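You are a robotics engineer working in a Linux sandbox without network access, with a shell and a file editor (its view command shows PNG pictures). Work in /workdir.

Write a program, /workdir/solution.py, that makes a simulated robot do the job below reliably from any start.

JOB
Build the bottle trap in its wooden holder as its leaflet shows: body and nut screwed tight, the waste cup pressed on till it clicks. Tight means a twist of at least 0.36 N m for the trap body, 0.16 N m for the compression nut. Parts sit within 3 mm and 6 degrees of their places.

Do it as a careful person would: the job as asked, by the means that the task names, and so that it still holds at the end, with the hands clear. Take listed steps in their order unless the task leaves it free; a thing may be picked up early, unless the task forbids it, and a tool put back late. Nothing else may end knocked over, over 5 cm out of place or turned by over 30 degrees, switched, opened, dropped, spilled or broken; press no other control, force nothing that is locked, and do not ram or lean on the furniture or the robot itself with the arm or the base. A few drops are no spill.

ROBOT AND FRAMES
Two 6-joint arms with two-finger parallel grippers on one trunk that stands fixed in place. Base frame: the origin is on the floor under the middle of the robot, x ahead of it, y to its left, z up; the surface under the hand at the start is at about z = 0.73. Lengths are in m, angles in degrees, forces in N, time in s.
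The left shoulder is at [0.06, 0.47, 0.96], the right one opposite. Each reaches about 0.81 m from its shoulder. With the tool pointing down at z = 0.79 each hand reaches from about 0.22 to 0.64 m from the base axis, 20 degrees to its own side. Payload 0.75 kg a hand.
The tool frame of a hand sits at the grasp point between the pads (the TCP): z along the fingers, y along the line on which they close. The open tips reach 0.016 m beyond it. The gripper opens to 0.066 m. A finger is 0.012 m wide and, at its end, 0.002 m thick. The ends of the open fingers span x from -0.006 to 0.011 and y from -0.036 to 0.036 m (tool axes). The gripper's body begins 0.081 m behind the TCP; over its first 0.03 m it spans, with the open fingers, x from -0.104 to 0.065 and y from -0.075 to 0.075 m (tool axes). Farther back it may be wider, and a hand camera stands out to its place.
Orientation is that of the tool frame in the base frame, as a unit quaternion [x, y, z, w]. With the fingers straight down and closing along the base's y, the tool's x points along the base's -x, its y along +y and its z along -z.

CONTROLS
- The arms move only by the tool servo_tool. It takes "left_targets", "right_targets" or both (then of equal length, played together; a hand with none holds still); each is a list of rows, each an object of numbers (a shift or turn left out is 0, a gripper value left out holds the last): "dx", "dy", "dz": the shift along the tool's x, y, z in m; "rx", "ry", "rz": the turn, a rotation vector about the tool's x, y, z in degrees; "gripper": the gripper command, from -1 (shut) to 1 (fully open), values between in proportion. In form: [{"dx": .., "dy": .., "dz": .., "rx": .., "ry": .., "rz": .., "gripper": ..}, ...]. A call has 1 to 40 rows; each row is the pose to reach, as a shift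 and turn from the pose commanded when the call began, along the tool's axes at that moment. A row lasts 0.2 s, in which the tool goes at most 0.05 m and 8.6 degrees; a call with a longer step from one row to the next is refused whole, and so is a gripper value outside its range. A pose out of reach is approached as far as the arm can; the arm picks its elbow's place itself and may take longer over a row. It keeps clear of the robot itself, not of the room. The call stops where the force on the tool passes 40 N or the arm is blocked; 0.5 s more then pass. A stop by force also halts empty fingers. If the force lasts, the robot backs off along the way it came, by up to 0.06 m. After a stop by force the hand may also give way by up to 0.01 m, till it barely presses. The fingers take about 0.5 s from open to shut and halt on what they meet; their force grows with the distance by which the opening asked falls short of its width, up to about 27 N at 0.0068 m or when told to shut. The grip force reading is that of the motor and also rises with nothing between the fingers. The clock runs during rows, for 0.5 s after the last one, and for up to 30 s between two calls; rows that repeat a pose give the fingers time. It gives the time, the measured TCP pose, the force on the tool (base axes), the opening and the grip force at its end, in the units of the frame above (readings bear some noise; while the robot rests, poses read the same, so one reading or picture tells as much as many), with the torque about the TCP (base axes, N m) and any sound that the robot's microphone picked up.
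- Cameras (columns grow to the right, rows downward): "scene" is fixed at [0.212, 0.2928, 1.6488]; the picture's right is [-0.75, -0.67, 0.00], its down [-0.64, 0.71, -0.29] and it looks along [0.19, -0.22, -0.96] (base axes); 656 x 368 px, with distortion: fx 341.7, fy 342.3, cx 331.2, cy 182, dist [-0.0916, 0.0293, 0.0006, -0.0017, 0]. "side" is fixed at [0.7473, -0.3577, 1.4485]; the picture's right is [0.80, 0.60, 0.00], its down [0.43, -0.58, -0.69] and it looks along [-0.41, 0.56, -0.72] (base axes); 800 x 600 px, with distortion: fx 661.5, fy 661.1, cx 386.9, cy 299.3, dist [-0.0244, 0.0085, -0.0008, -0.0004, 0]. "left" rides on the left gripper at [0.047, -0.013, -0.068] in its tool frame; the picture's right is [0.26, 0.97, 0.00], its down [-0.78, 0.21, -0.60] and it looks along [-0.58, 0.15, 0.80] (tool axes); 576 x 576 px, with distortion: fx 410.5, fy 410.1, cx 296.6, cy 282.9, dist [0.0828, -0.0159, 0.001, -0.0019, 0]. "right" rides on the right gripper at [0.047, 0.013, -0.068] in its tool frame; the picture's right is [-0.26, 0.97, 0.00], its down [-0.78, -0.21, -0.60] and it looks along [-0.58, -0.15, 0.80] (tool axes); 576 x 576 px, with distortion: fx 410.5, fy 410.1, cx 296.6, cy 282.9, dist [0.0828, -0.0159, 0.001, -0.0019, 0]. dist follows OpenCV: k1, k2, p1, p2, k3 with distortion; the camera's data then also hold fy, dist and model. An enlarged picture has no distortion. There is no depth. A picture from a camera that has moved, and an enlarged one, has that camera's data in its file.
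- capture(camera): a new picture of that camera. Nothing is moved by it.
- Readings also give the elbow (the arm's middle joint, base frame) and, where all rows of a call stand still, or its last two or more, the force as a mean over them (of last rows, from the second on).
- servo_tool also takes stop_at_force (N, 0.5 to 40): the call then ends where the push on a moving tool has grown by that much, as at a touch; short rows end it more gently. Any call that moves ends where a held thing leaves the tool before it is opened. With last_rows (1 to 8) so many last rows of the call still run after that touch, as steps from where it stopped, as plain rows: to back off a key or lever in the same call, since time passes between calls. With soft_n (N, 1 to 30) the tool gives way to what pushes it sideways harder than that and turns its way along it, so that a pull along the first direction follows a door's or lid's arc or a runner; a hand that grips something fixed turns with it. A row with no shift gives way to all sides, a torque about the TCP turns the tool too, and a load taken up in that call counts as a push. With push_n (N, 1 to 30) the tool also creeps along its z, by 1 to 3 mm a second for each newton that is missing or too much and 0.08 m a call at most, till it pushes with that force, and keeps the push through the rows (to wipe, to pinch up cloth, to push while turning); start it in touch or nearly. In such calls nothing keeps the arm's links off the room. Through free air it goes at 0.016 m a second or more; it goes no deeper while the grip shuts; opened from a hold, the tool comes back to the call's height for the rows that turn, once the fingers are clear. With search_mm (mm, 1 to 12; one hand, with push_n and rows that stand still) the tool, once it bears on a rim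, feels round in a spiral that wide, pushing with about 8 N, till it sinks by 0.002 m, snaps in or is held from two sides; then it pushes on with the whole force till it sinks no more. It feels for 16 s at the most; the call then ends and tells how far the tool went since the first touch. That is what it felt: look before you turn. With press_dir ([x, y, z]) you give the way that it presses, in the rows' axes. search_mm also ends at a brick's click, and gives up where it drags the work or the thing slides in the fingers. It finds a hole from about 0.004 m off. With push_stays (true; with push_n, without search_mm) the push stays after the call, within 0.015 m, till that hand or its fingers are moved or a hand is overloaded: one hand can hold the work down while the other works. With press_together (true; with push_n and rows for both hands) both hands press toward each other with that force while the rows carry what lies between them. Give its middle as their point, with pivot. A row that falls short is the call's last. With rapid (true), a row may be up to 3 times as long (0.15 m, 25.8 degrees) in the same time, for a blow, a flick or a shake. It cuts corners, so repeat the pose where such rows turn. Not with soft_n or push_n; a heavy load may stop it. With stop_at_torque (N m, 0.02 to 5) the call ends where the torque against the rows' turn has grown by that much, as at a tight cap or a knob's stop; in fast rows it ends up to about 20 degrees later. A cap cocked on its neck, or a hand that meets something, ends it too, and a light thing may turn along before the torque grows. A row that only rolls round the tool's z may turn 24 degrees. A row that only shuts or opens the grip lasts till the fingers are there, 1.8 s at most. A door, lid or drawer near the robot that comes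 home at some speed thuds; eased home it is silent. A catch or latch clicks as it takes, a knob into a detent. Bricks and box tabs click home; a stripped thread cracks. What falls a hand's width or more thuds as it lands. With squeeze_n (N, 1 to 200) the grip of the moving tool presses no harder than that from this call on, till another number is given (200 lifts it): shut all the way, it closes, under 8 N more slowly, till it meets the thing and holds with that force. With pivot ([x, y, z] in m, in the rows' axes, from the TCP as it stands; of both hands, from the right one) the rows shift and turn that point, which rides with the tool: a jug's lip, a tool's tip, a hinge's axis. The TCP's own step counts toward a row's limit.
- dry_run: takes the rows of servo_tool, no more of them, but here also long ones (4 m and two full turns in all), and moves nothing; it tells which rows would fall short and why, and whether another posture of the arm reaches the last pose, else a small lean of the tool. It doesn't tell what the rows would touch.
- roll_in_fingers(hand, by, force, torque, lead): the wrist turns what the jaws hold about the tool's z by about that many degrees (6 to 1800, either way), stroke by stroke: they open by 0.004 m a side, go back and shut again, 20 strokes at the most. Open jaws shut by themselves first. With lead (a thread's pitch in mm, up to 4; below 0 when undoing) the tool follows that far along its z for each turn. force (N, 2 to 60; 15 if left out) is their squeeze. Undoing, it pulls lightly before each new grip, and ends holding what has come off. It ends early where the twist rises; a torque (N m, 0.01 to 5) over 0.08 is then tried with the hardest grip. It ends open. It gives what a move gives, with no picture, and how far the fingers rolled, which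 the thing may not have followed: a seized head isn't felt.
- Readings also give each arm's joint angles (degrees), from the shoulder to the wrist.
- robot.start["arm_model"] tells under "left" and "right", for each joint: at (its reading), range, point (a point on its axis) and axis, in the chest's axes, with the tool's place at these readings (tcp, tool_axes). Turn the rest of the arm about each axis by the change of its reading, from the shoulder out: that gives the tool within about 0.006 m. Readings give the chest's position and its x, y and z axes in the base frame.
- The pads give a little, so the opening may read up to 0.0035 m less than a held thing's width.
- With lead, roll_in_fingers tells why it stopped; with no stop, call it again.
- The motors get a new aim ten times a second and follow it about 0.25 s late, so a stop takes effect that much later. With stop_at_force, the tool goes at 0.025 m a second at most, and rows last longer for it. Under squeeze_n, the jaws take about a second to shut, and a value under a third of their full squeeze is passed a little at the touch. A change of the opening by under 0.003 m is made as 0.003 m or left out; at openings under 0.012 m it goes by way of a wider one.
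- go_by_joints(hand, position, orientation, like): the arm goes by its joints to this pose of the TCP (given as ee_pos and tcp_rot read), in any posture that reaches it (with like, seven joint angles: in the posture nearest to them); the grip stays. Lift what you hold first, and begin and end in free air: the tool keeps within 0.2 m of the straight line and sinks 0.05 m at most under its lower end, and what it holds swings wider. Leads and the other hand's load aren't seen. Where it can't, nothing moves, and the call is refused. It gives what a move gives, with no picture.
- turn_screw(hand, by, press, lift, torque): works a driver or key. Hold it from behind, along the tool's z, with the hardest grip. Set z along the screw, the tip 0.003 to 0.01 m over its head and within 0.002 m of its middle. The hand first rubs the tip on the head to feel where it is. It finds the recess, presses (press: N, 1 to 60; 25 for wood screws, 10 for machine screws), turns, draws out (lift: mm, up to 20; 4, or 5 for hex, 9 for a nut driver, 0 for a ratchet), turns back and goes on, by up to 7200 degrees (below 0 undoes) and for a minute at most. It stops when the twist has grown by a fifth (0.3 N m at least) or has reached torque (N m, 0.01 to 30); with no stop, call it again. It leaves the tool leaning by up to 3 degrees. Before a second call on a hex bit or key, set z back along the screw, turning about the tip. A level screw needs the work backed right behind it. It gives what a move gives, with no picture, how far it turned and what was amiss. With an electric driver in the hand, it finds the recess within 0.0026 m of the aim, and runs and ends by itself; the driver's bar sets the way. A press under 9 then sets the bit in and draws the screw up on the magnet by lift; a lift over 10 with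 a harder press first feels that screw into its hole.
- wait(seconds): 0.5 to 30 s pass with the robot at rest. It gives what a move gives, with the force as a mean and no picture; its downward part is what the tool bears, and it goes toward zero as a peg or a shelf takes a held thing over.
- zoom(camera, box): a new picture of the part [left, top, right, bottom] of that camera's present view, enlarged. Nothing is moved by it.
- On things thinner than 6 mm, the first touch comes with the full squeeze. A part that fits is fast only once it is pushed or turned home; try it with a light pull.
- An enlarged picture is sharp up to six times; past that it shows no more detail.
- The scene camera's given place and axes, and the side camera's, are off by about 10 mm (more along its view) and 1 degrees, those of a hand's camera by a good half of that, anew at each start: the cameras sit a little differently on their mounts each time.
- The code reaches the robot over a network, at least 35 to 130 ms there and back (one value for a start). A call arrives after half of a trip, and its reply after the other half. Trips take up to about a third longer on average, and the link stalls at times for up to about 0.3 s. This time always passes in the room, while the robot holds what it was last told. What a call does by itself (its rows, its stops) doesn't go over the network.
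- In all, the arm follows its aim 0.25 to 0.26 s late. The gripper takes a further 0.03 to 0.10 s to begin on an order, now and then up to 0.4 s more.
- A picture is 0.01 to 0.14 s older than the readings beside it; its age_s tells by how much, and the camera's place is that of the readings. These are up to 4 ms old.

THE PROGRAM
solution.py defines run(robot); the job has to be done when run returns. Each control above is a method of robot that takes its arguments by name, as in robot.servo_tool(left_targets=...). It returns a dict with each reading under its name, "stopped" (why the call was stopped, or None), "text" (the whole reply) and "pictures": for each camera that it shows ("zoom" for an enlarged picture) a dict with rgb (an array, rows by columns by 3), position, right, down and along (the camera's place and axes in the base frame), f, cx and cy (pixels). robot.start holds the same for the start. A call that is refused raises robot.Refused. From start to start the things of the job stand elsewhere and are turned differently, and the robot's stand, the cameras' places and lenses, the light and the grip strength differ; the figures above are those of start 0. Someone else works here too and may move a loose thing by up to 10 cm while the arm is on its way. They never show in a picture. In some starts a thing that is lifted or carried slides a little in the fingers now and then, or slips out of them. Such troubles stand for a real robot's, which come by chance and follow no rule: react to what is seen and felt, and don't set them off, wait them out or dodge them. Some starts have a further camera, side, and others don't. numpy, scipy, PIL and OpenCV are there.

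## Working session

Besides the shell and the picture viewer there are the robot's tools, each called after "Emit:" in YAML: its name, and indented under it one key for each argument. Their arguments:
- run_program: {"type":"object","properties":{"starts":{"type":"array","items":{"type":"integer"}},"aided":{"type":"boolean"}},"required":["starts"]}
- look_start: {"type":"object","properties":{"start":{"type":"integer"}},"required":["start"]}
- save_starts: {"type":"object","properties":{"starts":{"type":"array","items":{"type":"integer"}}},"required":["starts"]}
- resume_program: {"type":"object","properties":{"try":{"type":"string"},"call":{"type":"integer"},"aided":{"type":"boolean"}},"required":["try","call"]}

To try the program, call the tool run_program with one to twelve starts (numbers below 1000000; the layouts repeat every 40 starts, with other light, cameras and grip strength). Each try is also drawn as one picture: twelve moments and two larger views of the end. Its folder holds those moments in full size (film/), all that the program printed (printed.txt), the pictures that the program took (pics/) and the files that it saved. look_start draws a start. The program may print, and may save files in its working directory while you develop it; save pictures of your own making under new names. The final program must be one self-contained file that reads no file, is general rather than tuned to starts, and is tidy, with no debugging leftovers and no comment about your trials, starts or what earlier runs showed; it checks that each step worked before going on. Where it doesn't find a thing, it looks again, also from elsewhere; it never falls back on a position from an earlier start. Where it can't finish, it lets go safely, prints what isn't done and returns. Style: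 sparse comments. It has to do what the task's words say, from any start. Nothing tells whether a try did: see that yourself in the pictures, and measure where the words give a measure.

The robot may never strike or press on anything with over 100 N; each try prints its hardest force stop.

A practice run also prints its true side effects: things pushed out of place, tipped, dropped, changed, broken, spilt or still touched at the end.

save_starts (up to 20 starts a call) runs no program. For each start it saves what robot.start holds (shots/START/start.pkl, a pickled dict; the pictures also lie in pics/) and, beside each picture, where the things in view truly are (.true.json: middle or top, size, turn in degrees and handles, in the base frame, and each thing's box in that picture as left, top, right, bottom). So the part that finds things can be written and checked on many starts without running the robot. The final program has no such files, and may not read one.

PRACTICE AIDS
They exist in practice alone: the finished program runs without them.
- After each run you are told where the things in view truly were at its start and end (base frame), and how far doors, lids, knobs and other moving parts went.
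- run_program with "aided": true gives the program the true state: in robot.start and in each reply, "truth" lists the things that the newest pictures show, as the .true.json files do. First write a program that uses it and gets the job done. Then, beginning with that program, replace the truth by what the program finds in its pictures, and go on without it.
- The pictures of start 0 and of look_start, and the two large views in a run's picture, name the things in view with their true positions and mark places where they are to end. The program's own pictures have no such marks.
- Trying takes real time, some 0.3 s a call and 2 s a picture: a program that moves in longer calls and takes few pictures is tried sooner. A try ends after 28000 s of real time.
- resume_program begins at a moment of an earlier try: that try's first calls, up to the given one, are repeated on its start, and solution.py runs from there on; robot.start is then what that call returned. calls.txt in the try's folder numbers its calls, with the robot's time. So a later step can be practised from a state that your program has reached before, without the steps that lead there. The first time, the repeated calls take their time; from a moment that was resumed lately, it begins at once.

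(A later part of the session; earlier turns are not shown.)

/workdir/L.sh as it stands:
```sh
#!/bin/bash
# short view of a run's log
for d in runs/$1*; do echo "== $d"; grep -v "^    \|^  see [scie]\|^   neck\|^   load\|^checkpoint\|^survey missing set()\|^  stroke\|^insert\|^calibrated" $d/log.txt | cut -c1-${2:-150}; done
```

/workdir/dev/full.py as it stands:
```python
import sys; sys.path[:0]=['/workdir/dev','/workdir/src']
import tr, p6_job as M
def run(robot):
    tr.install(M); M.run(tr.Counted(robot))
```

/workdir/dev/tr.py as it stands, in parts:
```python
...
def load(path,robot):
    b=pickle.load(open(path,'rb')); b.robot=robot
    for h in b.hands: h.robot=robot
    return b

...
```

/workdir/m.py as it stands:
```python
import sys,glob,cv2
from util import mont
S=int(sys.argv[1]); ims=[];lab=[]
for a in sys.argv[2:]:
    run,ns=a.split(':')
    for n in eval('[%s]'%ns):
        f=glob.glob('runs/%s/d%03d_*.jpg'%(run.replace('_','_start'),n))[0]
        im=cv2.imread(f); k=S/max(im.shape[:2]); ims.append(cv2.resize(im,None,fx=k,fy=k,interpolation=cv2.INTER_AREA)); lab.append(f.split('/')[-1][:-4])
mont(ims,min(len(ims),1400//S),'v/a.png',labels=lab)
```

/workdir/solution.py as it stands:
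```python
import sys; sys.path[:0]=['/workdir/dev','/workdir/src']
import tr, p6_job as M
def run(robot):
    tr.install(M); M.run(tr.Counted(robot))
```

View /workdir/v/a.png

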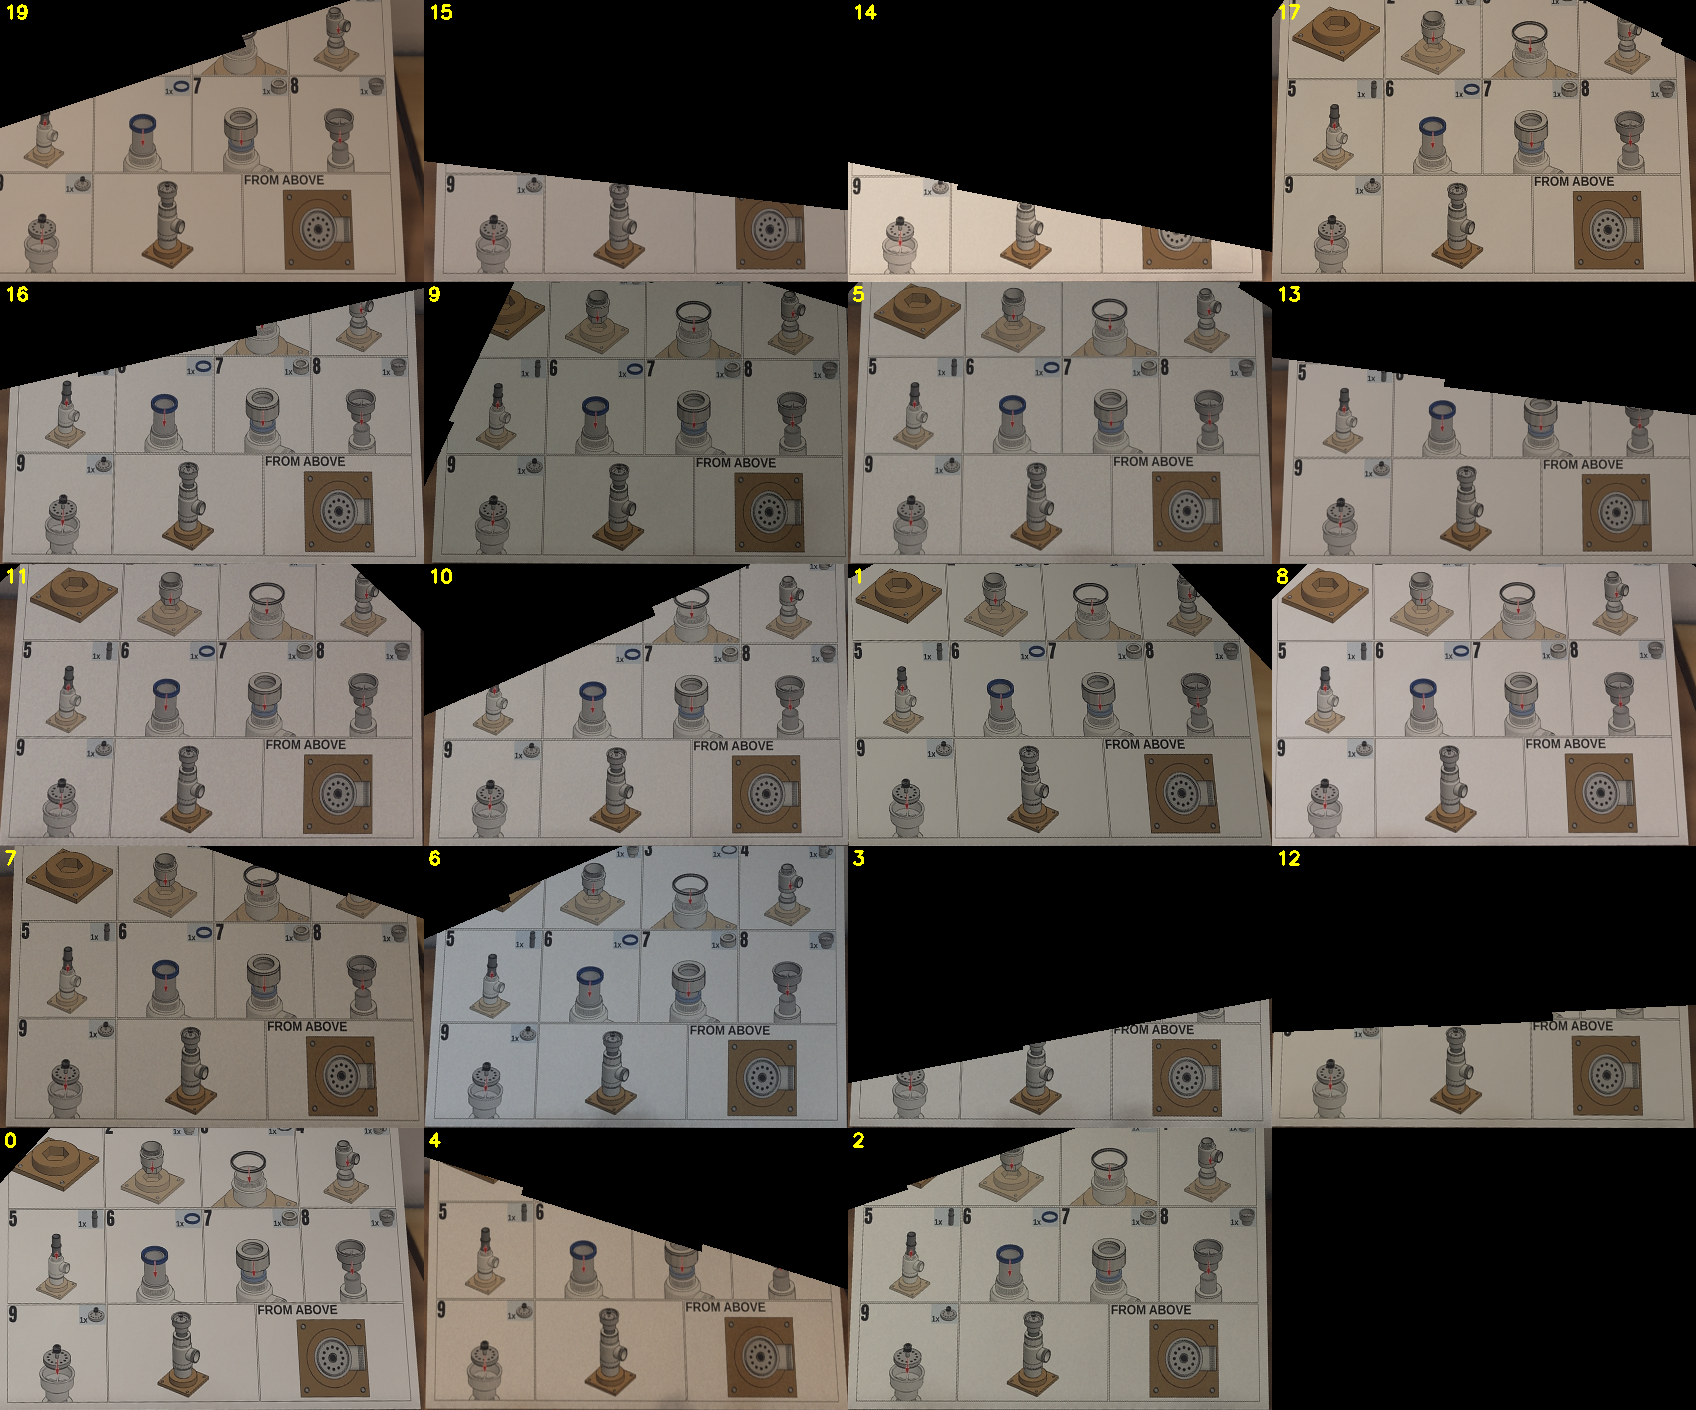

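```bash
cd /workdir; cp dev/full.py solution.py
```

```text
(no output)
```

Emit:
run_program:
  starts: [40,42,44,46,48,52]

```text
start 40: the program ran to its end; ended at 1272 s after 796 calls; force stops 0; side effects: none; picture: runs/072_start40/film.png
truly, at the start (base frame, m): trap bowl middle [0.604, 0.145, 0.76], turned -52.0 degrees; bowl seal middle [0.323, 0.187, 0.746], turned -105.0 degrees; inlet tube middle [0.454, -0.108, 0.782], turned 43.0 degrees; tube seal middle [0.302, 0.109, 0.747], turned -105.0 degrees; basket strainer middle [0.411, 0.327, 0.744], turned 158.0 degrees; trap body middle [0.558, 0.31, 0.756], turned 165.0 degrees; compression nut middle [0.421, 0.006, 0.742], turned 73.0 degrees; waste cup middle [0.334, -0.065, 0.749], turned 102.0 degrees; bristle head middle [0.49, 0.41, 0.749], turned -90.0 degrees; drip dish middle [0.395, 0.41, 0.738], turned -90.0 degrees; seal rest middle [0.314, 0.153, 0.737], turned -15.0 degrees; soap tank middle [0.31, 0.41, 0.753], turned -90.0 degrees; tank cap middle [0.565, 0.41, 0.739], turned -90.0 degrees; tube stand middle [0.525, -0.035, 0.747], turned -90.0 degrees; trap leaflet middle [0.778, 0.115, 0.863], turned -90.0 degrees
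truly, at the end (base frame, m): trap bowl middle [0.435, 0.09, 0.768], turned -34.0 degrees; bowl seal middle [0.435, 0.09, 0.784], turned -8.0 degrees; inlet tube middle [0.435, 0.091, 0.853], turned -37.0 degrees; tube seal middle [0.435, 0.09, 0.872], turned 14.0 degrees; basket strainer middle [0.435, 0.091, 0.929], turned 29.0 degrees; trap body middle [0.435, 0.079, 0.826], turned -90.0 degrees; compression nut middle [0.435, 0.09, 0.867], turned -179.0 degrees; waste cup middle [0.435, 0.091, 0.911], turned 122.0 degrees; green tea towel middle [0.401, 0.759, 0.754], its own corners [[0.395, 0.777, 0.733], [0.489, 0.649, 0.745], [0.32, 0.684, 0.733], [0.361, 0.892, 0.733]], 23% lying open; plate divider middle [0.375, -0.48, 0.778], turned -90.0 degrees; plate divider middle [0.415, -0.48, 0.778], turned -90.0 degrees; soap tank middle [0.31, 0.41, 0.753], turned -90.0 degrees; plate divider middle [0.455, -0.48, 0.778], turned -90.0 degrees; plate divider middle [0.495, -0.48, 0.778], turned -90.0 degrees; drip dish middle [0.395, 0.41, 0.738], turned -90.0 degrees; divider block middle [0.455, -0.48, 0.741], turned -90.0 degrees
The trap is built.

start 42: the program ran to its end; ended at 1376 s after 833 calls; force stops 0; side effects: none; picture: runs/072_start42/film.png
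truly, at the start (base frame, m): trap bowl middle [0.469, 0.103, 0.76], turned -84.0 degrees; bowl seal middle [0.312, -0.067, 0.746], turned -117.0 degrees; inlet tube middle [0.26, -0.242, 0.782], turned -134.0 degrees; tube seal middle [0.276, -0.138, 0.747], turned -117.0 degrees; basket strainer middle [0.376, 0.104, 0.744], turned -47.0 degrees; trap body middle [0.602, 0.009, 0.756], turned -52.0 degrees; compression nut middle [0.619, -0.271, 0.742], turned 116.0 degrees; waste cup middle [0.511, -0.13, 0.749], turned -3.0 degrees; soap tank middle [0.31, 0.21, 0.753], turned -90.0 degrees; drip dish middle [0.395, 0.21, 0.738], turned -90.0 degrees; seal rest middle [0.296, -0.098, 0.737], turned -27.0 degrees; bristle head middle [0.49, 0.21, 0.749], turned -90.0 degrees; tube stand middle [0.525, -0.235, 0.747], turned -90.0 degrees; tank cap middle [0.565, 0.21, 0.739], turned -90.0 degrees
truly, at the end (base frame, m): trap bowl middle [0.435, -0.11, 0.768], turned -33.0 degrees; bowl seal middle [0.435, -0.111, 0.784], turned 171.0 degrees; inlet tube middle [0.435, -0.109, 0.853], turned -55.0 degrees; tube seal middle [0.435, -0.109, 0.872], turned -138.0 degrees; basket strainer middle [0.434, -0.108, 0.929], turned -108.0 degrees; trap body middle [0.435, -0.122, 0.826], turned -89.0 degrees; compression nut middle [0.435, -0.11, 0.867], turned -35.0 degrees; waste cup middle [0.435, -0.109, 0.911], turned -14.0 degrees; plate divider middle [0.375, -0.68, 0.778], turned -90.0 degrees; plate divider middle [0.415, -0.68, 0.778], turned -90.0 degrees; plate divider middle [0.455, -0.68, 0.778], turned -90.0 degrees; green tea towel middle [0.401, 0.559, 0.754], its own corners [[0.395, 0.577, 0.733], [0.489, 0.449, 0.745], [0.32, 0.484, 0.733],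 [0.361, 0.692, 0.733]], 23% lying open; plate divider middle [0.495, -0.68, 0.778], turned -90.0 degrees; divider block middle [0.455, -0.68, 0.741], turned -90.0 degrees; plate divider middle [0.535, -0.68, 0.778], turned -90.0 degrees
Trouble: the bowl is not where it should be
The trap is built.

start 44: the program ran to its end; ended at 1247 s after 772 calls; force stops 0; side effects: none; picture: runs/072_start44/film.png
truly, at the start (base frame, m): trap bowl middle [0.543, 0.033, 0.76], turned 93.0 degrees; bowl seal middle [0.293, -0.117, 0.746], turned -83.0 degrees; inlet tube middle [0.61, -0.193, 0.782], turned 75.0 degrees; tube seal middle [0.304, -0.196, 0.747], turned -83.0 degrees; basket strainer middle [0.293, 0.056, 0.744], turned 17.0 degrees; trap body middle [0.431, 0.031, 0.756], turned -147.0 degrees; compression nut middle [0.583, -0.073, 0.742], turned -20.0 degrees; waste cup middle [0.41, -0.293, 0.749], turned 24.0 degrees; soap tank middle [0.31, 0.21, 0.753], turned -90.0 degrees; drip dish middle [0.395, 0.21, 0.738], turned -90.0 degrees; bristle head middle [0.49, 0.21, 0.749], turned -90.0 degrees; seal rest middle [0.298, -0.151, 0.737], turned 7.0 degrees; tank cap middle [0.565, 0.21, 0.739], turned -90.0 degrees; tube stand middle [0.561, -0.244, 0.747], turned -90.0 degrees; trap leaflet middle [0.774, -0.11, 0.863], turned -90.0 degrees
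truly, at the end (base frame, m): trap bowl middle [0.435, -0.11, 0.768], turned -153.0 degrees; bowl seal middle [0.436, -0.11, 0.784], turned -87.0 degrees; inlet tube middle [0.435, -0.111, 0.853], turned 90.0 degrees; tube seal middle [0.435, -0.111, 0.872], turned 150.0 degrees; basket strainer middle [0.434, -0.109, 0.929], turned -3.0 degrees; trap body middle [0.435, -0.122, 0.826], turned -90.0 degrees; compression nut middle [0.435, -0.11, 0.867], turned 178.0 degrees; waste cup middle [0.435, -0.111, 0.911], turned -16.0 degrees; plate divider middle [0.375, -0.68, 0.778], turned -90.0 degrees; plate divider middle [0.415, -0.68, 0.778], turned -90.0 degrees; plate divider middle [0.455, -0.68, 0.778], turned -90.0 degrees; green tea towel middle [0.401, 0.559, 0.754], its own corners [[0.395, 0.577, 0.733], [0.489, 0.449, 0.745], [0.32, 0.484, 0.733], [0.361, 0.692, 0.733]], 23% lying open; plate divider middle [0.495, -0.68, 0.778], turned -90.0 degrees; divider block middle [0.455, -0.68, 0.741], turned -90.0 degrees; plate divider middle [0.535, -0.68, 0.778], turned -90.0 degrees
The trap is built.

start 46: the program ran to its end; ended at 1551 s after 1060 calls; force stops 0; side effects: none; picture: runs/072_start46/film.png
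truly, at the start (base frame, m): trap bowl middle [0.385, -0.234, 0.76], turned -101.0 degrees; bowl seal middle [0.321, -0.076, 0.746], turned -87.0 degrees; inlet tube middle [0.623, -0.09, 0.748], turned -30.0 degrees; tube seal middle [0.326, -0.156, 0.747], turned -87.0 degrees; basket strainer middle [0.415, 0.108, 0.744], turned -118.0 degrees; trap body middle [0.559, 0.021, 0.756], turned 146.0 degrees; compression nut middle [0.341, 0.015, 0.742], turned -104.0 degrees; waste cup middle [0.497, -0.323, 0.749], turned -106.0 degrees; soap tank middle [0.31, 0.21, 0.753], turned -90.0 degrees; drip dish middle [0.395, 0.21, 0.738], turned -90.0 degrees; bristle head middle [0.49, 0.21, 0.749], turned -90.0 degrees; seal rest middle [0.323, -0.111, 0.737], turned 3.0 degrees; tank cap middle [0.565, 0.21, 0.739], turned -90.0 degrees; tube stand middle [0.574, -0.182, 0.747], turned -93.0 degrees
truly, at the end (base frame, m): trap bowl middle [0.435, -0.11, 0.768], turned -94.0 degrees; bowl seal middle [0.435, -0.109, 0.784], turned -139.0 degrees; inlet tube middle [0.436, -0.11, 0.853], turned 42.0 degrees; tube seal middle [0.436, -0.11, 0.872], turned -44.0 degrees; basket strainer middle [0.435, -0.11, 0.929], turned -117.0 degrees; trap body middle [0.435, -0.122, 0.826], turned -90.0 degrees; compression nut middle [0.435, -0.11, 0.867], turned 175.0 degrees; waste cup middle [0.436, -0.11, 0.911], turned 77.0 degrees; plate divider middle [0.375, -0.68, 0.778], turned -90.0 degrees; plate divider middle [0.415, -0.68, 0.778], turned -90.0 degrees; plate divider middle [0.455, -0.68, 0.778], turned -90.0 degrees; green tea towel middle [0.401, 0.559, 0.754], its own corners [[0.395, 0.577, 0.733], [0.489, 0.449, 0.745], [0.32, 0.484, 0.733], [0.361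, 0.692, 0.733]], 23% lying open; plate divider middle [0.495, -0.68, 0.778], turned -90.0 degrees; divider block middle [0.455, -0.68, 0.741], turned -90.0 degrees; plate divider middle [0.535, -0.68, 0.778], turned -90.0 degrees
Trouble: the cup is not where it was
Trouble: the right arm was stopped: stopped in row 9 (right hand): the held thing left the tool; the commanded pose is now the measured one
Trouble: the right arm was stopped: stopped in row 8 (right hand): the held thing left the tool; the commanded pose is now the measured one
The trap is built.

start 48: the program ran to its end; ended at 1354 s after 895 calls; force stops 0; side effects: none; picture: runs/072_start48/film.png
truly, at the start (base frame, m): trap bowl middle [0.37, 0.236, 0.76], turned 66.0 degrees; bowl seal middle [0.307, 0.11, 0.746], turned -90.0 degrees; inlet tube middle [0.512, -0.104, 0.782], turned 55.0 degrees; tube seal middle [0.307, 0.03, 0.747], turned -90.0 degrees; basket strainer middle [0.278, 0.212, 0.744], turned 33.0 degrees; trap body middle [0.565, 0.225, 0.756], turned 73.0 degrees; compression nut middle [0.396, -0.093, 0.742], turned -66.0 degrees; waste cup middle [0.573, 0.104, 0.749], turned 164.0 degrees; seal rest middle [0.307, 0.075, 0.737], turned 0.0 degrees; soap tank middle [0.31, 0.41, 0.753], turned -90.0 degrees; drip dish middle [0.395, 0.41, 0.738], turned -90.0 degrees; bristle head middle [0.49, 0.41, 0.749], turned -90.0 degrees; tank cap middle [0.565, 0.41, 0.739], turned -90.0 degrees; tube stand middle [0.525, -0.035, 0.747], turned -90.0 degrees; trap leaflet middle [0.766, 0.111, 0.863], turned -88.0 degrees
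truly, at the end (base frame, m): trap bowl middle [0.435, 0.09, 0.768], turned 27.0 degrees; bowl seal middle [0.435, 0.089, 0.784], turned -24.0 degrees; inlet tube middle [0.436, 0.09, 0.853], turned 11.0 degrees; tube seal middle [0.435, 0.09, 0.872], turned 15.0 degrees; basket strainer middle [0.436, 0.09, 0.929], turned -67.0 degrees; trap body middle [0.435, 0.079, 0.826], turned -89.0 degrees; compression nut middle [0.435, 0.09, 0.867], turned 147.0 degrees; waste cup middle [0.436, 0.09, 0.911], turned 153.0 degrees; plate divider middle [0.375, -0.48, 0.778], turned -90.0 degrees; green tea towel middle [0.401, 0.759, 0.754], its own corners [[0.395, 0.777, 0.733], [0.489, 0.649, 0.745], [0.32, 0.684, 0.733], [0.361, 0.892, 0.733]], 23% lying open; plate divider middle [0.415, -0.48, 0.778], turned -90.0 degrees; plate divider middle [0.455, -0.48, 0.778], turned -90.0 degrees; soap tank middle [0.31, 0.41, 0.753], turned -90.0 degrees; plate divider middle [0.495, -0.48, 0.778], turned -90.0 degrees; divider block middle [0.455, -0.48, 0.741], turned -90.0 degrees; drip dish middle [0.395, 0.41, 0.738], turned -90.0 degrees
The trap is built.

start 52: the program ran to its end; ended at 1359 s after 885 calls; force stops 0; side effects: none; picture: runs/072_start52/film.png
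truly, at the start (base frame, m): trap bowl middle [0.578, 0.059, 0.76], turned 135.0 degrees; bowl seal middle [0.258, 0.005, 0.746], turned -85.0 degrees; inlet tube middle [0.387, 0.014, 0.79], turned 54.0 degrees; tube seal middle [0.265, -0.075, 0.747], turned -85.0 degrees; basket strainer middle [0.311, 0.22, 0.744], turned 167.0 degrees; trap body middle [0.593, 0.216, 0.756], turned -99.0 degrees; compression nut middle [0.607, -0.126, 0.742], turned 150.0 degrees; waste cup middle [0.454, 0.191, 0.749], turned -55.0 degrees; seal rest middle [0.261, -0.03, 0.737], turned 5.0 degrees; tube stand middle [0.525, -0.085, 0.747], turned -90.0 degrees; soap tank middle [0.31, 0.36, 0.753], turned -90.0 degrees; drip dish middle [0.395, 0.36, 0.738], turned -90.0 degrees; bristle head middle [0.49, 0.36, 0.749], turned -90.0 degrees; tank cap middle [0.565, 0.36, 0.739], turned -90.0 degrees
truly, at the end (base frame, m): trap bowl middle [0.435, 0.04, 0.768], turned -154.0 degrees; bowl seal middle [0.436, 0.04, 0.784], turned 12.0 degrees; inlet tube middle [0.434, 0.04, 0.853], turned -16.0 degrees; tube seal middle [0.435, 0.039, 0.872], turned -36.0 degrees; basket strainer middle [0.433, 0.039, 0.929], turned 16.0 degrees; trap body middle [0.435, 0.028, 0.826], turned -91.0 degrees; compression nut middle [0.435, 0.04, 0.867], turned 29.0 degrees; waste cup middle [0.434, 0.04, 0.911], turned -14.0 degrees; plate divider middle [0.375, -0.53, 0.778], turned -90.0 degrees; green tea towel middle [0.401, 0.709, 0.754], its own corners [[0.395, 0.727, 0.733], [0.489, 0.599, 0.745], [0.32, 0.634, 0.733], [0.361, 0.842, 0.733]], 23% lying open; plate divider middle [0.415, -0.53, 0.778], turned -90.0 degrees; plate divider middle [0.455, -0.53, 0.778], turned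 -90.0 degrees; plate divider middle [0.495, -0.53, 0.778], turned -90.0 degrees; divider block middle [0.455, -0.53, 0.741], turned -90.0 degrees; soap tank middle [0.31, 0.36, 0.753], turned -90.0 degrees; plate divider middle [0.535, -0.53, 0.778], turned -90.0 degrees
Trouble: the bowl is not where it should be
The trap is built.
```

```bash
cd /workdir; ./L.sh 072_start42 | head -20;  ./L.sh 072_start52 | head -20; ./L.sh 072_start46
```

```text
== runs/072_start42
  see FAIL examine bowl 0.15 968 #1
  see FAIL examine bowl 0.16 424 #2
  see FAIL examine bowl 0.15 964 #3
   !! fit_part: the bowl is not where it should be
let go [None, None]
survey missing {'bowl'} t=241 c=107
seek bowl t=241 c=107
  sought bowl True t=252 c=119
take bowl left w 49 lean 40 [  20.5   55.1   61.7   44.1   65.8 -104. ] t=257 c=122
  inspect bowl [8.6 0.8 0. ] t=312 c=157
take bowl seal right w 4 lean 0 [-54.8  41.8  86.1   0.4  52.4   8.1] t=322 c=165
  inspect bowl seal [43.5  0.4  4. ] t=375 c=204
take body right w 42 lean 45 [-37.6  60.5  58.3 -42.3  24.9  29. ] t=382 c=212
  inspect body [53.2  0.7  0. ] t=453 c=249
take body right w 42 lean 0 [-44.2  37.5  68.6   0.4  74.1 131.9] t=453 c=249
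  inspect body [47.6  1.4  0. ] t=673 c=369
take body right w 58 lean 0 [-44.2  40.9  68.7   0.4  70.7  35.8] t=673 c=369
  inspect body [47.6  1.5  0. ] t=708 c=391
take tube right w 32 lean 0 [-48.5   7.1 128.1   0.6  45.1 -15.8] t=718 c=399
== runs/072_start52
take tube right w 32 lean 10 [-56.5  47.4  57.3   0.7  65.    2.4] t=191 c=83
set down tube t=214 c=99
  see FAIL examine bowl 0.26 962 #4
  see FAIL examine bowl 0.19 972 #5
  see FAIL examine bowl 0.27 94 #6
   !! fit_part: the bowl is not where it should be
let go [None, None]
survey missing {'bowl'} t=282 c=141
seek bowl t=282 c=141
  sought bowl True t=293 c=153
take bowl left w 49 lean 50 [ 38.5  66.9  43.3  12.9  21.2 -16.3] t=298 c=156
  inspect bowl [8.4 0.5 0. ] t=360 c=199
take bowl seal left w 4 lean 0 [ 65.1  48.   73.7  -3.1  58.7 -12.5] t=369 c=207
  inspect bowl seal [43.6  0.1  4.6] t=418 c=242
take body left w 42 lean 37 [ 37.8  45.8  85.1 -55.   41.3  63.4] t=426 c=250
  inspect body [53.5  0.6  0. ] t=485 c=285
take body left w 42 lean 10 [ 53.4  53.6  39.3 -13.   88.6 100. ] t=485 c=285
  inspect body [48.1  1.   0. ] t=690 c=414
take body left w 58 lean 10 [ 48.9  44.9  61.9   0.   64.  -13.9] t=690 c=414
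== runs/072_start46
take bowl right w 49 lean 20 [-28.   25.8 111.9 -26.   42.5 105.4] t=210 c=98
  inspect bowl [8.4 0.8 0. ] t=252 c=129
take bowl seal right w 4 lean 0 [-61.3  39.3  91.4   3.4  48.2  30.7] t=262 c=143
  inspect bowl seal [43.5  0.5  0. ] t=315 c=181
take body left w 42 lean 51 [28.2 62.8 57.5 64.  38.1 29. ] t=323 c=195
  inspect body [52.8  1.3  0. ] t=375 c=223
take body right w 42 lean 0 [-45.8  37.6  68.8   3.5  72.6 138.9] t=375 c=223
  inspect body [47.8  1.7  0. ] t=595 c=343
take body right w 58 lean 0 [-45.8  40.7  69.1   3.5  69.1  31.1] t=595 c=343
  inspect body [47.9  0.5  0. ] t=627 c=365
take tube right w 32 lean 25 [-29.9  61.   51.  -14.4  46.8  43.4] t=636 c=379
set down tube t=661 c=394
take tube right w 32 lean 67 [  8.7  50.8 102.5 -36.5  86.3 141.9] t=687 c=416
  inspect tube [15.5  0.1  0. ] t=762 c=463
take tube seal right w 4 lean 0 [-54.3  32.7 104.7   3.8  41.2  -2.5] t=771 c=477
  inspect tube seal [67.7  0.6  0. ] t=854 c=543
take nut right w 53 lean 0 [-61.3  58.2  53.7   3.4  67.5 -69.2] t=862 c=557
  inspect nut [59.6  0.6  0. ] t=922 c=594
take nut right w 53 lean 0 [-45.8  36.8  68.3   3.5  73.8 136.7] t=922 c=594
  inspect nut [54.8  0.7  0. ] t=1145 c=717
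take nut right w 53 lean 0 [-45.3  38.3  66.6   3.5  74.1 -32.8] t=1145 c=717
  inspect nut [54.5  0.8  0. ] t=1182 c=740
take cup right w 60 lean 0 [-20.1  36.9  92.    3.7  49.6 -18.2] t=1191 c=754
  see FAIL spot cup 0.12 296 #70
   !! take: the cup is not where it was
let go [None, None]
survey missing {'cup'} t=1208 c=774
seek cup t=1208 c=774
  sought cup True t=1220 c=791
take cup right w 60 lean 0 [-17.4  54.6  56.8   3.5  67.6 -45.4] t=1220 c=791
   !! fit_part: the right arm was stopped: stopped in row 9 (right hand): the held thing left the tool; the commanded pose is now the measured one
let go [None, 'cup']
survey missing {'cup'} t=1253 c=823
seek cup t=1253 c=823
  sought cup True t=1264 c=840
take cup right w 39 lean 60 [ -31.    60.9   66.9   58.3   85.  -130.9] t=1264 c=840
   !! fit_part: the right arm was stopped: stopped in row 8 (right hand): the held thing left the tool; the commanded pose is now the measured one
let go [None, 'cup']
survey missing {'cup'} t=1300 c=872
seek cup t=1300 c=872
  sought cup True t=1311 c=889
take cup right w 39 lean 70 [ -33.1   62.5   71.8   71.    83.7 -134.4] t=1311 c=889
set down cup t=1337 c=904
survey missing {'cup'} t=1373 c=928
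seek cup t=1373 c=928
  sought cup True t=1384 c=945
take cup right w 60 lean 61 [ -2.2  49.6  94.8 -42.9  83.1 107.8] t=1384 c=945
  inspect cup [92.4  0.5  0. ] t=1448 c=986
  inspect cup [91.4  0.2  0. ] t=1480 c=1008
take strainer right w 14 lean 31 [-59.9  62.7  48.2   2.7  37.4   2.6] t=1488 c=1022
  inspect strainer [23.4  0.7  0. ] t=1540 c=1055
let go [None, None]
```

```bash
cd /workdir; grep -n "see examine bowl " runs/072_start42/log.txt | head -2;  grep -n "see examine bowl " runs/072_start52/log.txt | head -2; sed -n '/^take cup/,/^take strainer/p' runs/072_start46/log.txt | cut -c1-230
```

```text
14:  see examine bowl d [ 0.6  0.1  0.1  0.2  0.1 -0. ] at [532.9 158.6 730.1] lean 0.2 0.78 846 sh 1.00 #4 tone 0.71 -0.40
16:  see examine bowl d [-0.1  0.   0.1  0.1  0.1  0. ] at [533.  158.5 730.2] lean 0.2 0.77 962 sh 1.00 #5 tone 0.72 -0.40
28:  see examine bowl d [ -0.6  -0.3  -0.    0.   -0.1 -17.8] at [639.7 -21.7 730.1] lean 0.1 0.73 846 sh 1.00 #7 tone 0.68 -0.31
30:  see examine bowl d [-0.   0.6  0.   0.1  0.1 -0. ] at [640.  -21.2 730.1] lean 0.2 0.69 970 sh 1.00 #8 tone 0.66 -0.31
take cup right w 60 lean 0 [-20.1  36.9  92.    3.7  49.6 -18.2] t=1191 c=754
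  see FAIL spot cup 0.12 296 #70
   !! take: the cup is not where it was
checkpoint trouble757 call 757
let go [None, None]
    grip 66.0 -> 65.8 0N
survey missing {'cup'} t=1208 c=774
seek cup t=1208 c=774
  see examine cup d [-0.8 -0.5  0.7 -0.2 -0.1 -0. ] at [ 571.2 -306.6  730.8] lean 0.3 0.85 724 sh 1.00 #71 tone 0.09 -0.25
  sought cup True t=1220 c=791
take cup right w 60 lean 0 [-17.4  54.6  56.8   3.5  67.6 -45.4] t=1220 c=791
  see spot cup d [-0.2  0.1  0.2 -0.1 -0.1  0. ] at [ 570.8 -306.5  730.9] lean 0.2 0.83 598 sh 1.00 #72 tone -0.09 -0.27
  see spot cup d [-0.4 -0.1 -0.2 -0.1  0.  -0. ] at [ 570.4 -306.5  730.7] lean 0.1 0.81 829 sh 1.00 #73 tone -0.13 -0.26
    settle (-0.7 0.1 -1.3)
    lower (-3.6 -0.9 -2.4)
    settle (3.6 0.9 -0.3) (-1.1 -0.5 1.5)
    lower (1.2 0.5 -0.3)
    grip 0.0 -> 58.8 33N
    reply stopped in row 9 (right hand): the held thing left the tool; the commanded pose is now the measured one {}
   !! fit_part: the right arm was stopped: stopped in row 9 (right hand): the held thing left the tool; the commanded pose is now the measured one
checkpoint trouble807 call 807
let go [None, 'cup']
    grip 0.0 -> 0.0 26N
survey missing {'cup'} t=1253 c=823
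seek cup t=1253 c=823
  see examine cup d [ 0.9 -0.3 -1.2  0.2  0.1  0. ] at [ 527.5 -383.3  770.2] lean 179.8 0.70 694 sh 1.00 #74 tone -0.09 -0.27
  sought cup True t=1264 c=840
take cup right w 39 lean 60 [ -31.    60.9   66.9   58.3   85.  -130.9] t=1264 c=840
  see spot cup d [ 0.3  0.6  0.5 -0.9  1.8  0. ] at [ 527.2 -382.7  769.7] lean 178.1 0.58 198 sh 0.39 #75 tone -0.00 0.11
  see spot cup d [ 0.  -0.5 -0.4  0.8 -1.8 -0. ] at [ 527.2 -383.2  770.1] lean 179.9 0.77 592 sh 0.86 #76 tone -0.16 -0.26
    settle (1.1 1.0 1.5) (0.1 0.5 2.0)
    lower (-0.6 0.5 1.6) (-0.7 0.1 -0.8)
    settle (-0.7 0.1 0.0)
    lower (-0.7 0.1 -1.0)
    grip 0.0 -> 38.4 33N
    reply stopped in row 8 (right hand): the held thing left the tool; the commanded pose is now the measured one {}
   !! fit_part: the right arm was stopped: stopped in row 8 (right hand): the held thing left the tool; the commanded pose is now the measured one
checkpoint trouble856 call 856
let go [None, 'cup']
    grip 0.0 -> 0.0 26N
survey missing {'cup'} t=1300 c=872
seek cup t=1300 c=872
  see examine cup d [ 1.  -0.3 -1.2  0.2  0.   0. ] at [ 537.  -384.1  770.2] lean 179.7 0.70 694 sh 1.00 #77 tone -0.16 -0.28
  sought cup True t=1311 c=889
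take cup right w 39 lean 70 [ -33.1   62.5   71.8   71.    83.7 -134.4] t=1311 c=889
  see spot cup d [ 0.  -0.3  0.4  0.   1.3 -0. ] at [ 537.  -384.4  769.8] lean 178.7 0.56 193 sh 0.39 #78 tone 0.01 0.15
  see spot cup d [ 0.2  0.3 -0.3 -0.2 -1.2 -0. ] at [ 536.8 -384.   770.1] lean 179.8 0.84 396 sh 0.79 #79 tone -0.23 -0.04
    settle (-0.2 0.7 0.7)
    lower (-0.7 -0.1 2.5) (0.0 0.1 -0.3)
    settle (0.0 0.1 0.5)
    lower (0.0 0.1 -0.5)
    grip 0.0 -> 38.6 33N
  see check_load cup d [-0.4 -0.1  0.1 -0.2 -0.   0. ] at [ 537.9 -383.4  814.9] lean 179.7 0.84 378 sh 0.88 #80 tone -0.14 -0.01
   load w 38.6 [-2.9 -0.  12.7] yaw -179.8
set down cup t=1337 c=904
    lower (-0.0 2.5 2.2) (0.4 2.3 1.8) (2.1 2.6 1.8) (2.3 2.5 1.8)
    grip 51.8 -> 51.8 0N
survey missing {'cup'} t=1373 c=928
seek cup t=1373 c=928
  see examine cup d [-0.7 -0.4  0.3  0.1 -0.4 -0. ] at [ 353.1 -279.6  749.3] lean 68.5 0.84 727 sh 1.00 #81 tone -0.21 0.04
  sought cup True t=1384 c=945
take cup right w 60 lean 61 [ -2.2  49.6  94.8 -42.9  83.1 107.8] t=1384 c=945
  see spot cup d [-0.3 -0.  -0.6  0.1  0.3 -0. ] at [ 352.8 -279.1  749.4] lean 68.8 0.83 301 sh 0.54 #82 tone -0.06 -0.22
  see spot cup d [ 0.3 -0.1  0.  -0.2 -0.2  0. ] at [ 352.8 -279.2  749.1] lean 68.6 0.79 798 sh 0.97 #83 tone -0.20 -0.24
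    settle (0.7 -0.4 0.2)
    lower (1.7 -0.3 0.9) (1.2 -0.5 0.2) (0.6 -0.0 -0.4)
    settle (0.6 -0.0 0.4)
    lower (0.6 -0.0 -0.6)
    grip 0.0 -> 58.8 33N
  see check_load cup d [ 0.1  0.1  0.3  0.  -0.2 -0. ] at [ 352.8 -279.9  795.3] lean 68.3 0.79 681 sh 0.96 #84 tone -0.34 -0.26
   load w 58.8 [-1.1 -0.  47.8] yaw -64.7
insert cup t=1407 c=961
  see check_load cup d [-0.4 -0.  -0.6 -0.2  0.3  0.2] at [ 410.3 -101.6  931.8] lean 0.7 0.81 674 sh 0.96 #85 tone -0.15 -0.29
   load w 58.5 [-1.4  0.2 48.3] yaw -179.4
    settle (2.2 0.6 -0.9) (-0.3 -1.0 -0.9) (-2.4 -0.2 -2.9) (0.9 1.4 -3.1) (0.7 0.0 -0.5) (0.1 -1.5 -2.2)
    lower (-0.4 1.1 5.8) (0.3 0.1 5.0) (1.0 -0.9 3.2) (0.5 0.1 0.2) (-0.5 0.3 0.4) (-0.5 -1.1 -2.2)
    lower (-0.9 0.5 -2.7)
    lower (-0.5 -0.2 0.2) (0.4 -0.6 -0.4)
    grip 66.0 -> 66.1 0N
  see examine cup d [ 1.  -0.6 -0.2 -0.2 -0.2  0. ] at [ 409.1 -101.8  894. ] lean 0.1 0.84 647 sh 0.95 #86 tone -0.24 -0.26
  inspect cup [92.4  0.5  0. ] t=1448 c=986
    settle (-0.5 1.2 0.9) (0.2 0.3 0.5)
    lower (0.5 0.1 12.4) (0.3 -0.2 8.9) (0.6 -0.2 4.9) (-0.4 1.0 -0.7)
    lower (-0.7 0.5 6.7) (-0.7 -0.6 2.8) (0.4 -0.0 2.9) (0.8 0.4 2.7)
    bear 3 10.6 [ -0.8  -0.4 -17.2]
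    bear 5 16.7 [ -1.2  -0.7 -17.3]
    bear 7 17.8 [ -1.1  -0.8 -17.4]
    bear 9 20.9 [ -0.9  -0.8 -17.7]
    reply None {'heard': 'snap'}
    bear 11 28.5 [ -0.6  -0.5 -18.6]
  see examine cup d [-0.3 -0.3 -1.  -0.1 -0.   0. ] at [ 409.4 -101.6  893. ] lean 0.1 0.85 644 sh 0.94 #87 tone -0.20 -0.26
  inspect cup [91.4  0.2  0. ] t=1480 c=1008
checkpoint cup call 1008
survey missing set() t=1488 c=1022
take strainer right w 14 lean 31 [-59.9  62.7  48.2   2.7  37.4   2.6] t=1488 c=1022
```

```bash
cd /workdir; sed -n '795,812p' runs/072_start46/calls.txt; sed -n '848,860p' runs/072_start46/calls.txt; python - <<'EOF'
import pickle,numpy as np
np.set_printoptions(precision=1,suppress=True,linewidth=200)
f=open('runs/072_start46/moves.pkl','rb'); M=[]
while True:
    try: M.append(pickle.load(f))
    except EOFError: break
print(len(M))
for i,m in enumerate(M):
    if m['load']=='cup': print(i,m['by'],len(m['aims']),m['w'],m['F'])
EOF
python m.py 560 072_46:73,74,76,77
```

```text
795 1228.6 s servo_tool
796 1229.7 s servo_tool
797 1229.8 s zoom
798 1231.5 s servo_tool
799 1232.9 s servo_tool
800 1234.6 s servo_tool
801 1236.0 s servo_tool
802 1237.5 s servo_tool
803 1238.9 s servo_tool
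804 1239.9 s servo_tool
805 1241.2 s servo_tool
806 1244.1 s servo_tool
807 1245.0 s go_by_joints
808 1246.0 s servo_tool
809 1247.1 s servo_tool
810 1252.1 s servo_tool
811 1253.0 s go_by_joints
812 1253.2 s zoom
848 1281.1 s servo_tool
849 1282.6 s servo_tool
850 1284.4 s servo_tool
851 1285.4 s servo_tool
852 1286.5 s servo_tool
853 1287.6 s servo_tool
854 1288.8 s servo_tool
855 1291.5 s servo_tool
856 1292.4 s go_by_joints
857 1293.4 s servo_tool
858 1294.4 s servo_tool
859 1299.4 s servo_tool
860 1300.2 s go_by_joints
698
562 ['relax', 'grip', 'let_go', 'persist'] 2 0.0 [13.8, 4.0, -0.7]
563 ['grip', 'let_go', 'persist', '<genexpr>'] 2 0.0 [11.8, 4.8, -0.6]
579 ['relax', 'grip', 'let_go', 'persist'] 2 0.0 [-3.9, -2.8, -1.0]
580 ['grip', 'let_go', 'persist', '<genexpr>'] 2 0.0 [-4.3, -1.8, -1.1]
594 ['follow', 'line', 'pick', 'move_aside'] 9 0.0386 [14.8, 7.3, -10.2]
595 ['relax', 'check_load', 'pick', 'move_aside'] 2 0.0386 [-5.0, -3.6, -0.6]
596 ['follow', 'go', 'set_down', 'move_aside'] 66 0.0378 [1.7, 4.9, 3.2]
597 ['follow', 'line', 'set_down', 'move_aside'] 6 0.0378 [-3.6, -4.1, 4.5]
598 ['follow', 'line', 'steer', 'lower'] 2 0.0378 [1.4, 5.0, 3.7]
599 ['follow', 'line', 'steer', 'lower'] 2 0.0378 [0.3, 5.0, 10.0]
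600 ['follow', 'line', 'steer', 'lower'] 4 0.0378 [-10.5, -8.1, 13.1]
601 ['follow', 'line', 'steer', 'lower'] 4 0.0378 [1.0, 7.5, 11.9]
619 ['follow', 'line', 'pick', 'carry'] 9 0.0588 [13.1, 1.2, -9.7]
620 ['relax', 'check_load', 'pick', 'carry'] 2 0.0588 [-4.5, 1.8, -1.3]
621 ['follow', 'go', 'insert', 'carry'] 37 0.0585 [20.7, 17.4, 4.8]
622 ['relax', 'check_load', 'insert', 'carry'] 2 0.0585 [7.4, 5.8, 1.8]
623 ['follow', 'line', 'insert', 'carry'] 7 0.0585 [-16.8, -14.4, -6.5]
624 ['follow', 'line', 'steer', 'settle'] 4 0.0585 [6.5, 4.9, -3.4]
625 ['follow', 'line', 'steer', 'settle'] 4 0.0585 [17.2, 14.4, 1.5]
626 ['follow', 'line', 'steer', 'settle'] 4 0.0585 [-18.9, -14.8, -5.8]
627 ['follow', 'line', 'steer', 'settle'] 2 0.0585 [-10.6, -10.0, -3.2]
628 ['follow', 'line', 'steer', 'settle'] 4 0.0585 [7.8, 8.0, -4.2]
629 ['follow', 'line', 'steer', 'settle'] 4 0.0585 [-17.8, -14.6, -6.1]
630 ['follow', 'line', 'steer', 'lower'] 4 0.0585 [18.9, 17.1, 2.8]
631 ['follow', 'line', 'steer', 'lower'] 2 0.0585 [12.7, 11.8, 0.6]
632 ['follow', 'line', 'steer', 'lower'] 2 0.0585 [20.5, 17.5, 2.9]
633 ['follow', 'line', 'steer', 'lower'] 4 0.0585 [3.6, 3.5, 4.8]
634 ['follow', 'line', 'steer', 'lower'] 4 0.0585 [19.6, 17.1, 2.5]
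635 ['follow', 'line', 'steer', 'lower'] 4 0.0585 [3.9, 3.6, 5.7]
636 ['follow', 'line', 'steer', 'lower'] 2 0.0585 [4.8, 4.6, 4.3]
637 ['follow', 'line', 'steer', 'lower'] 4 0.0585 [19.0, 17.4, 2.0]
638 ['follow', 'line', 'steer', 'lower'] 4 0.0585 [-17.5, -14.4, -4.9]
```

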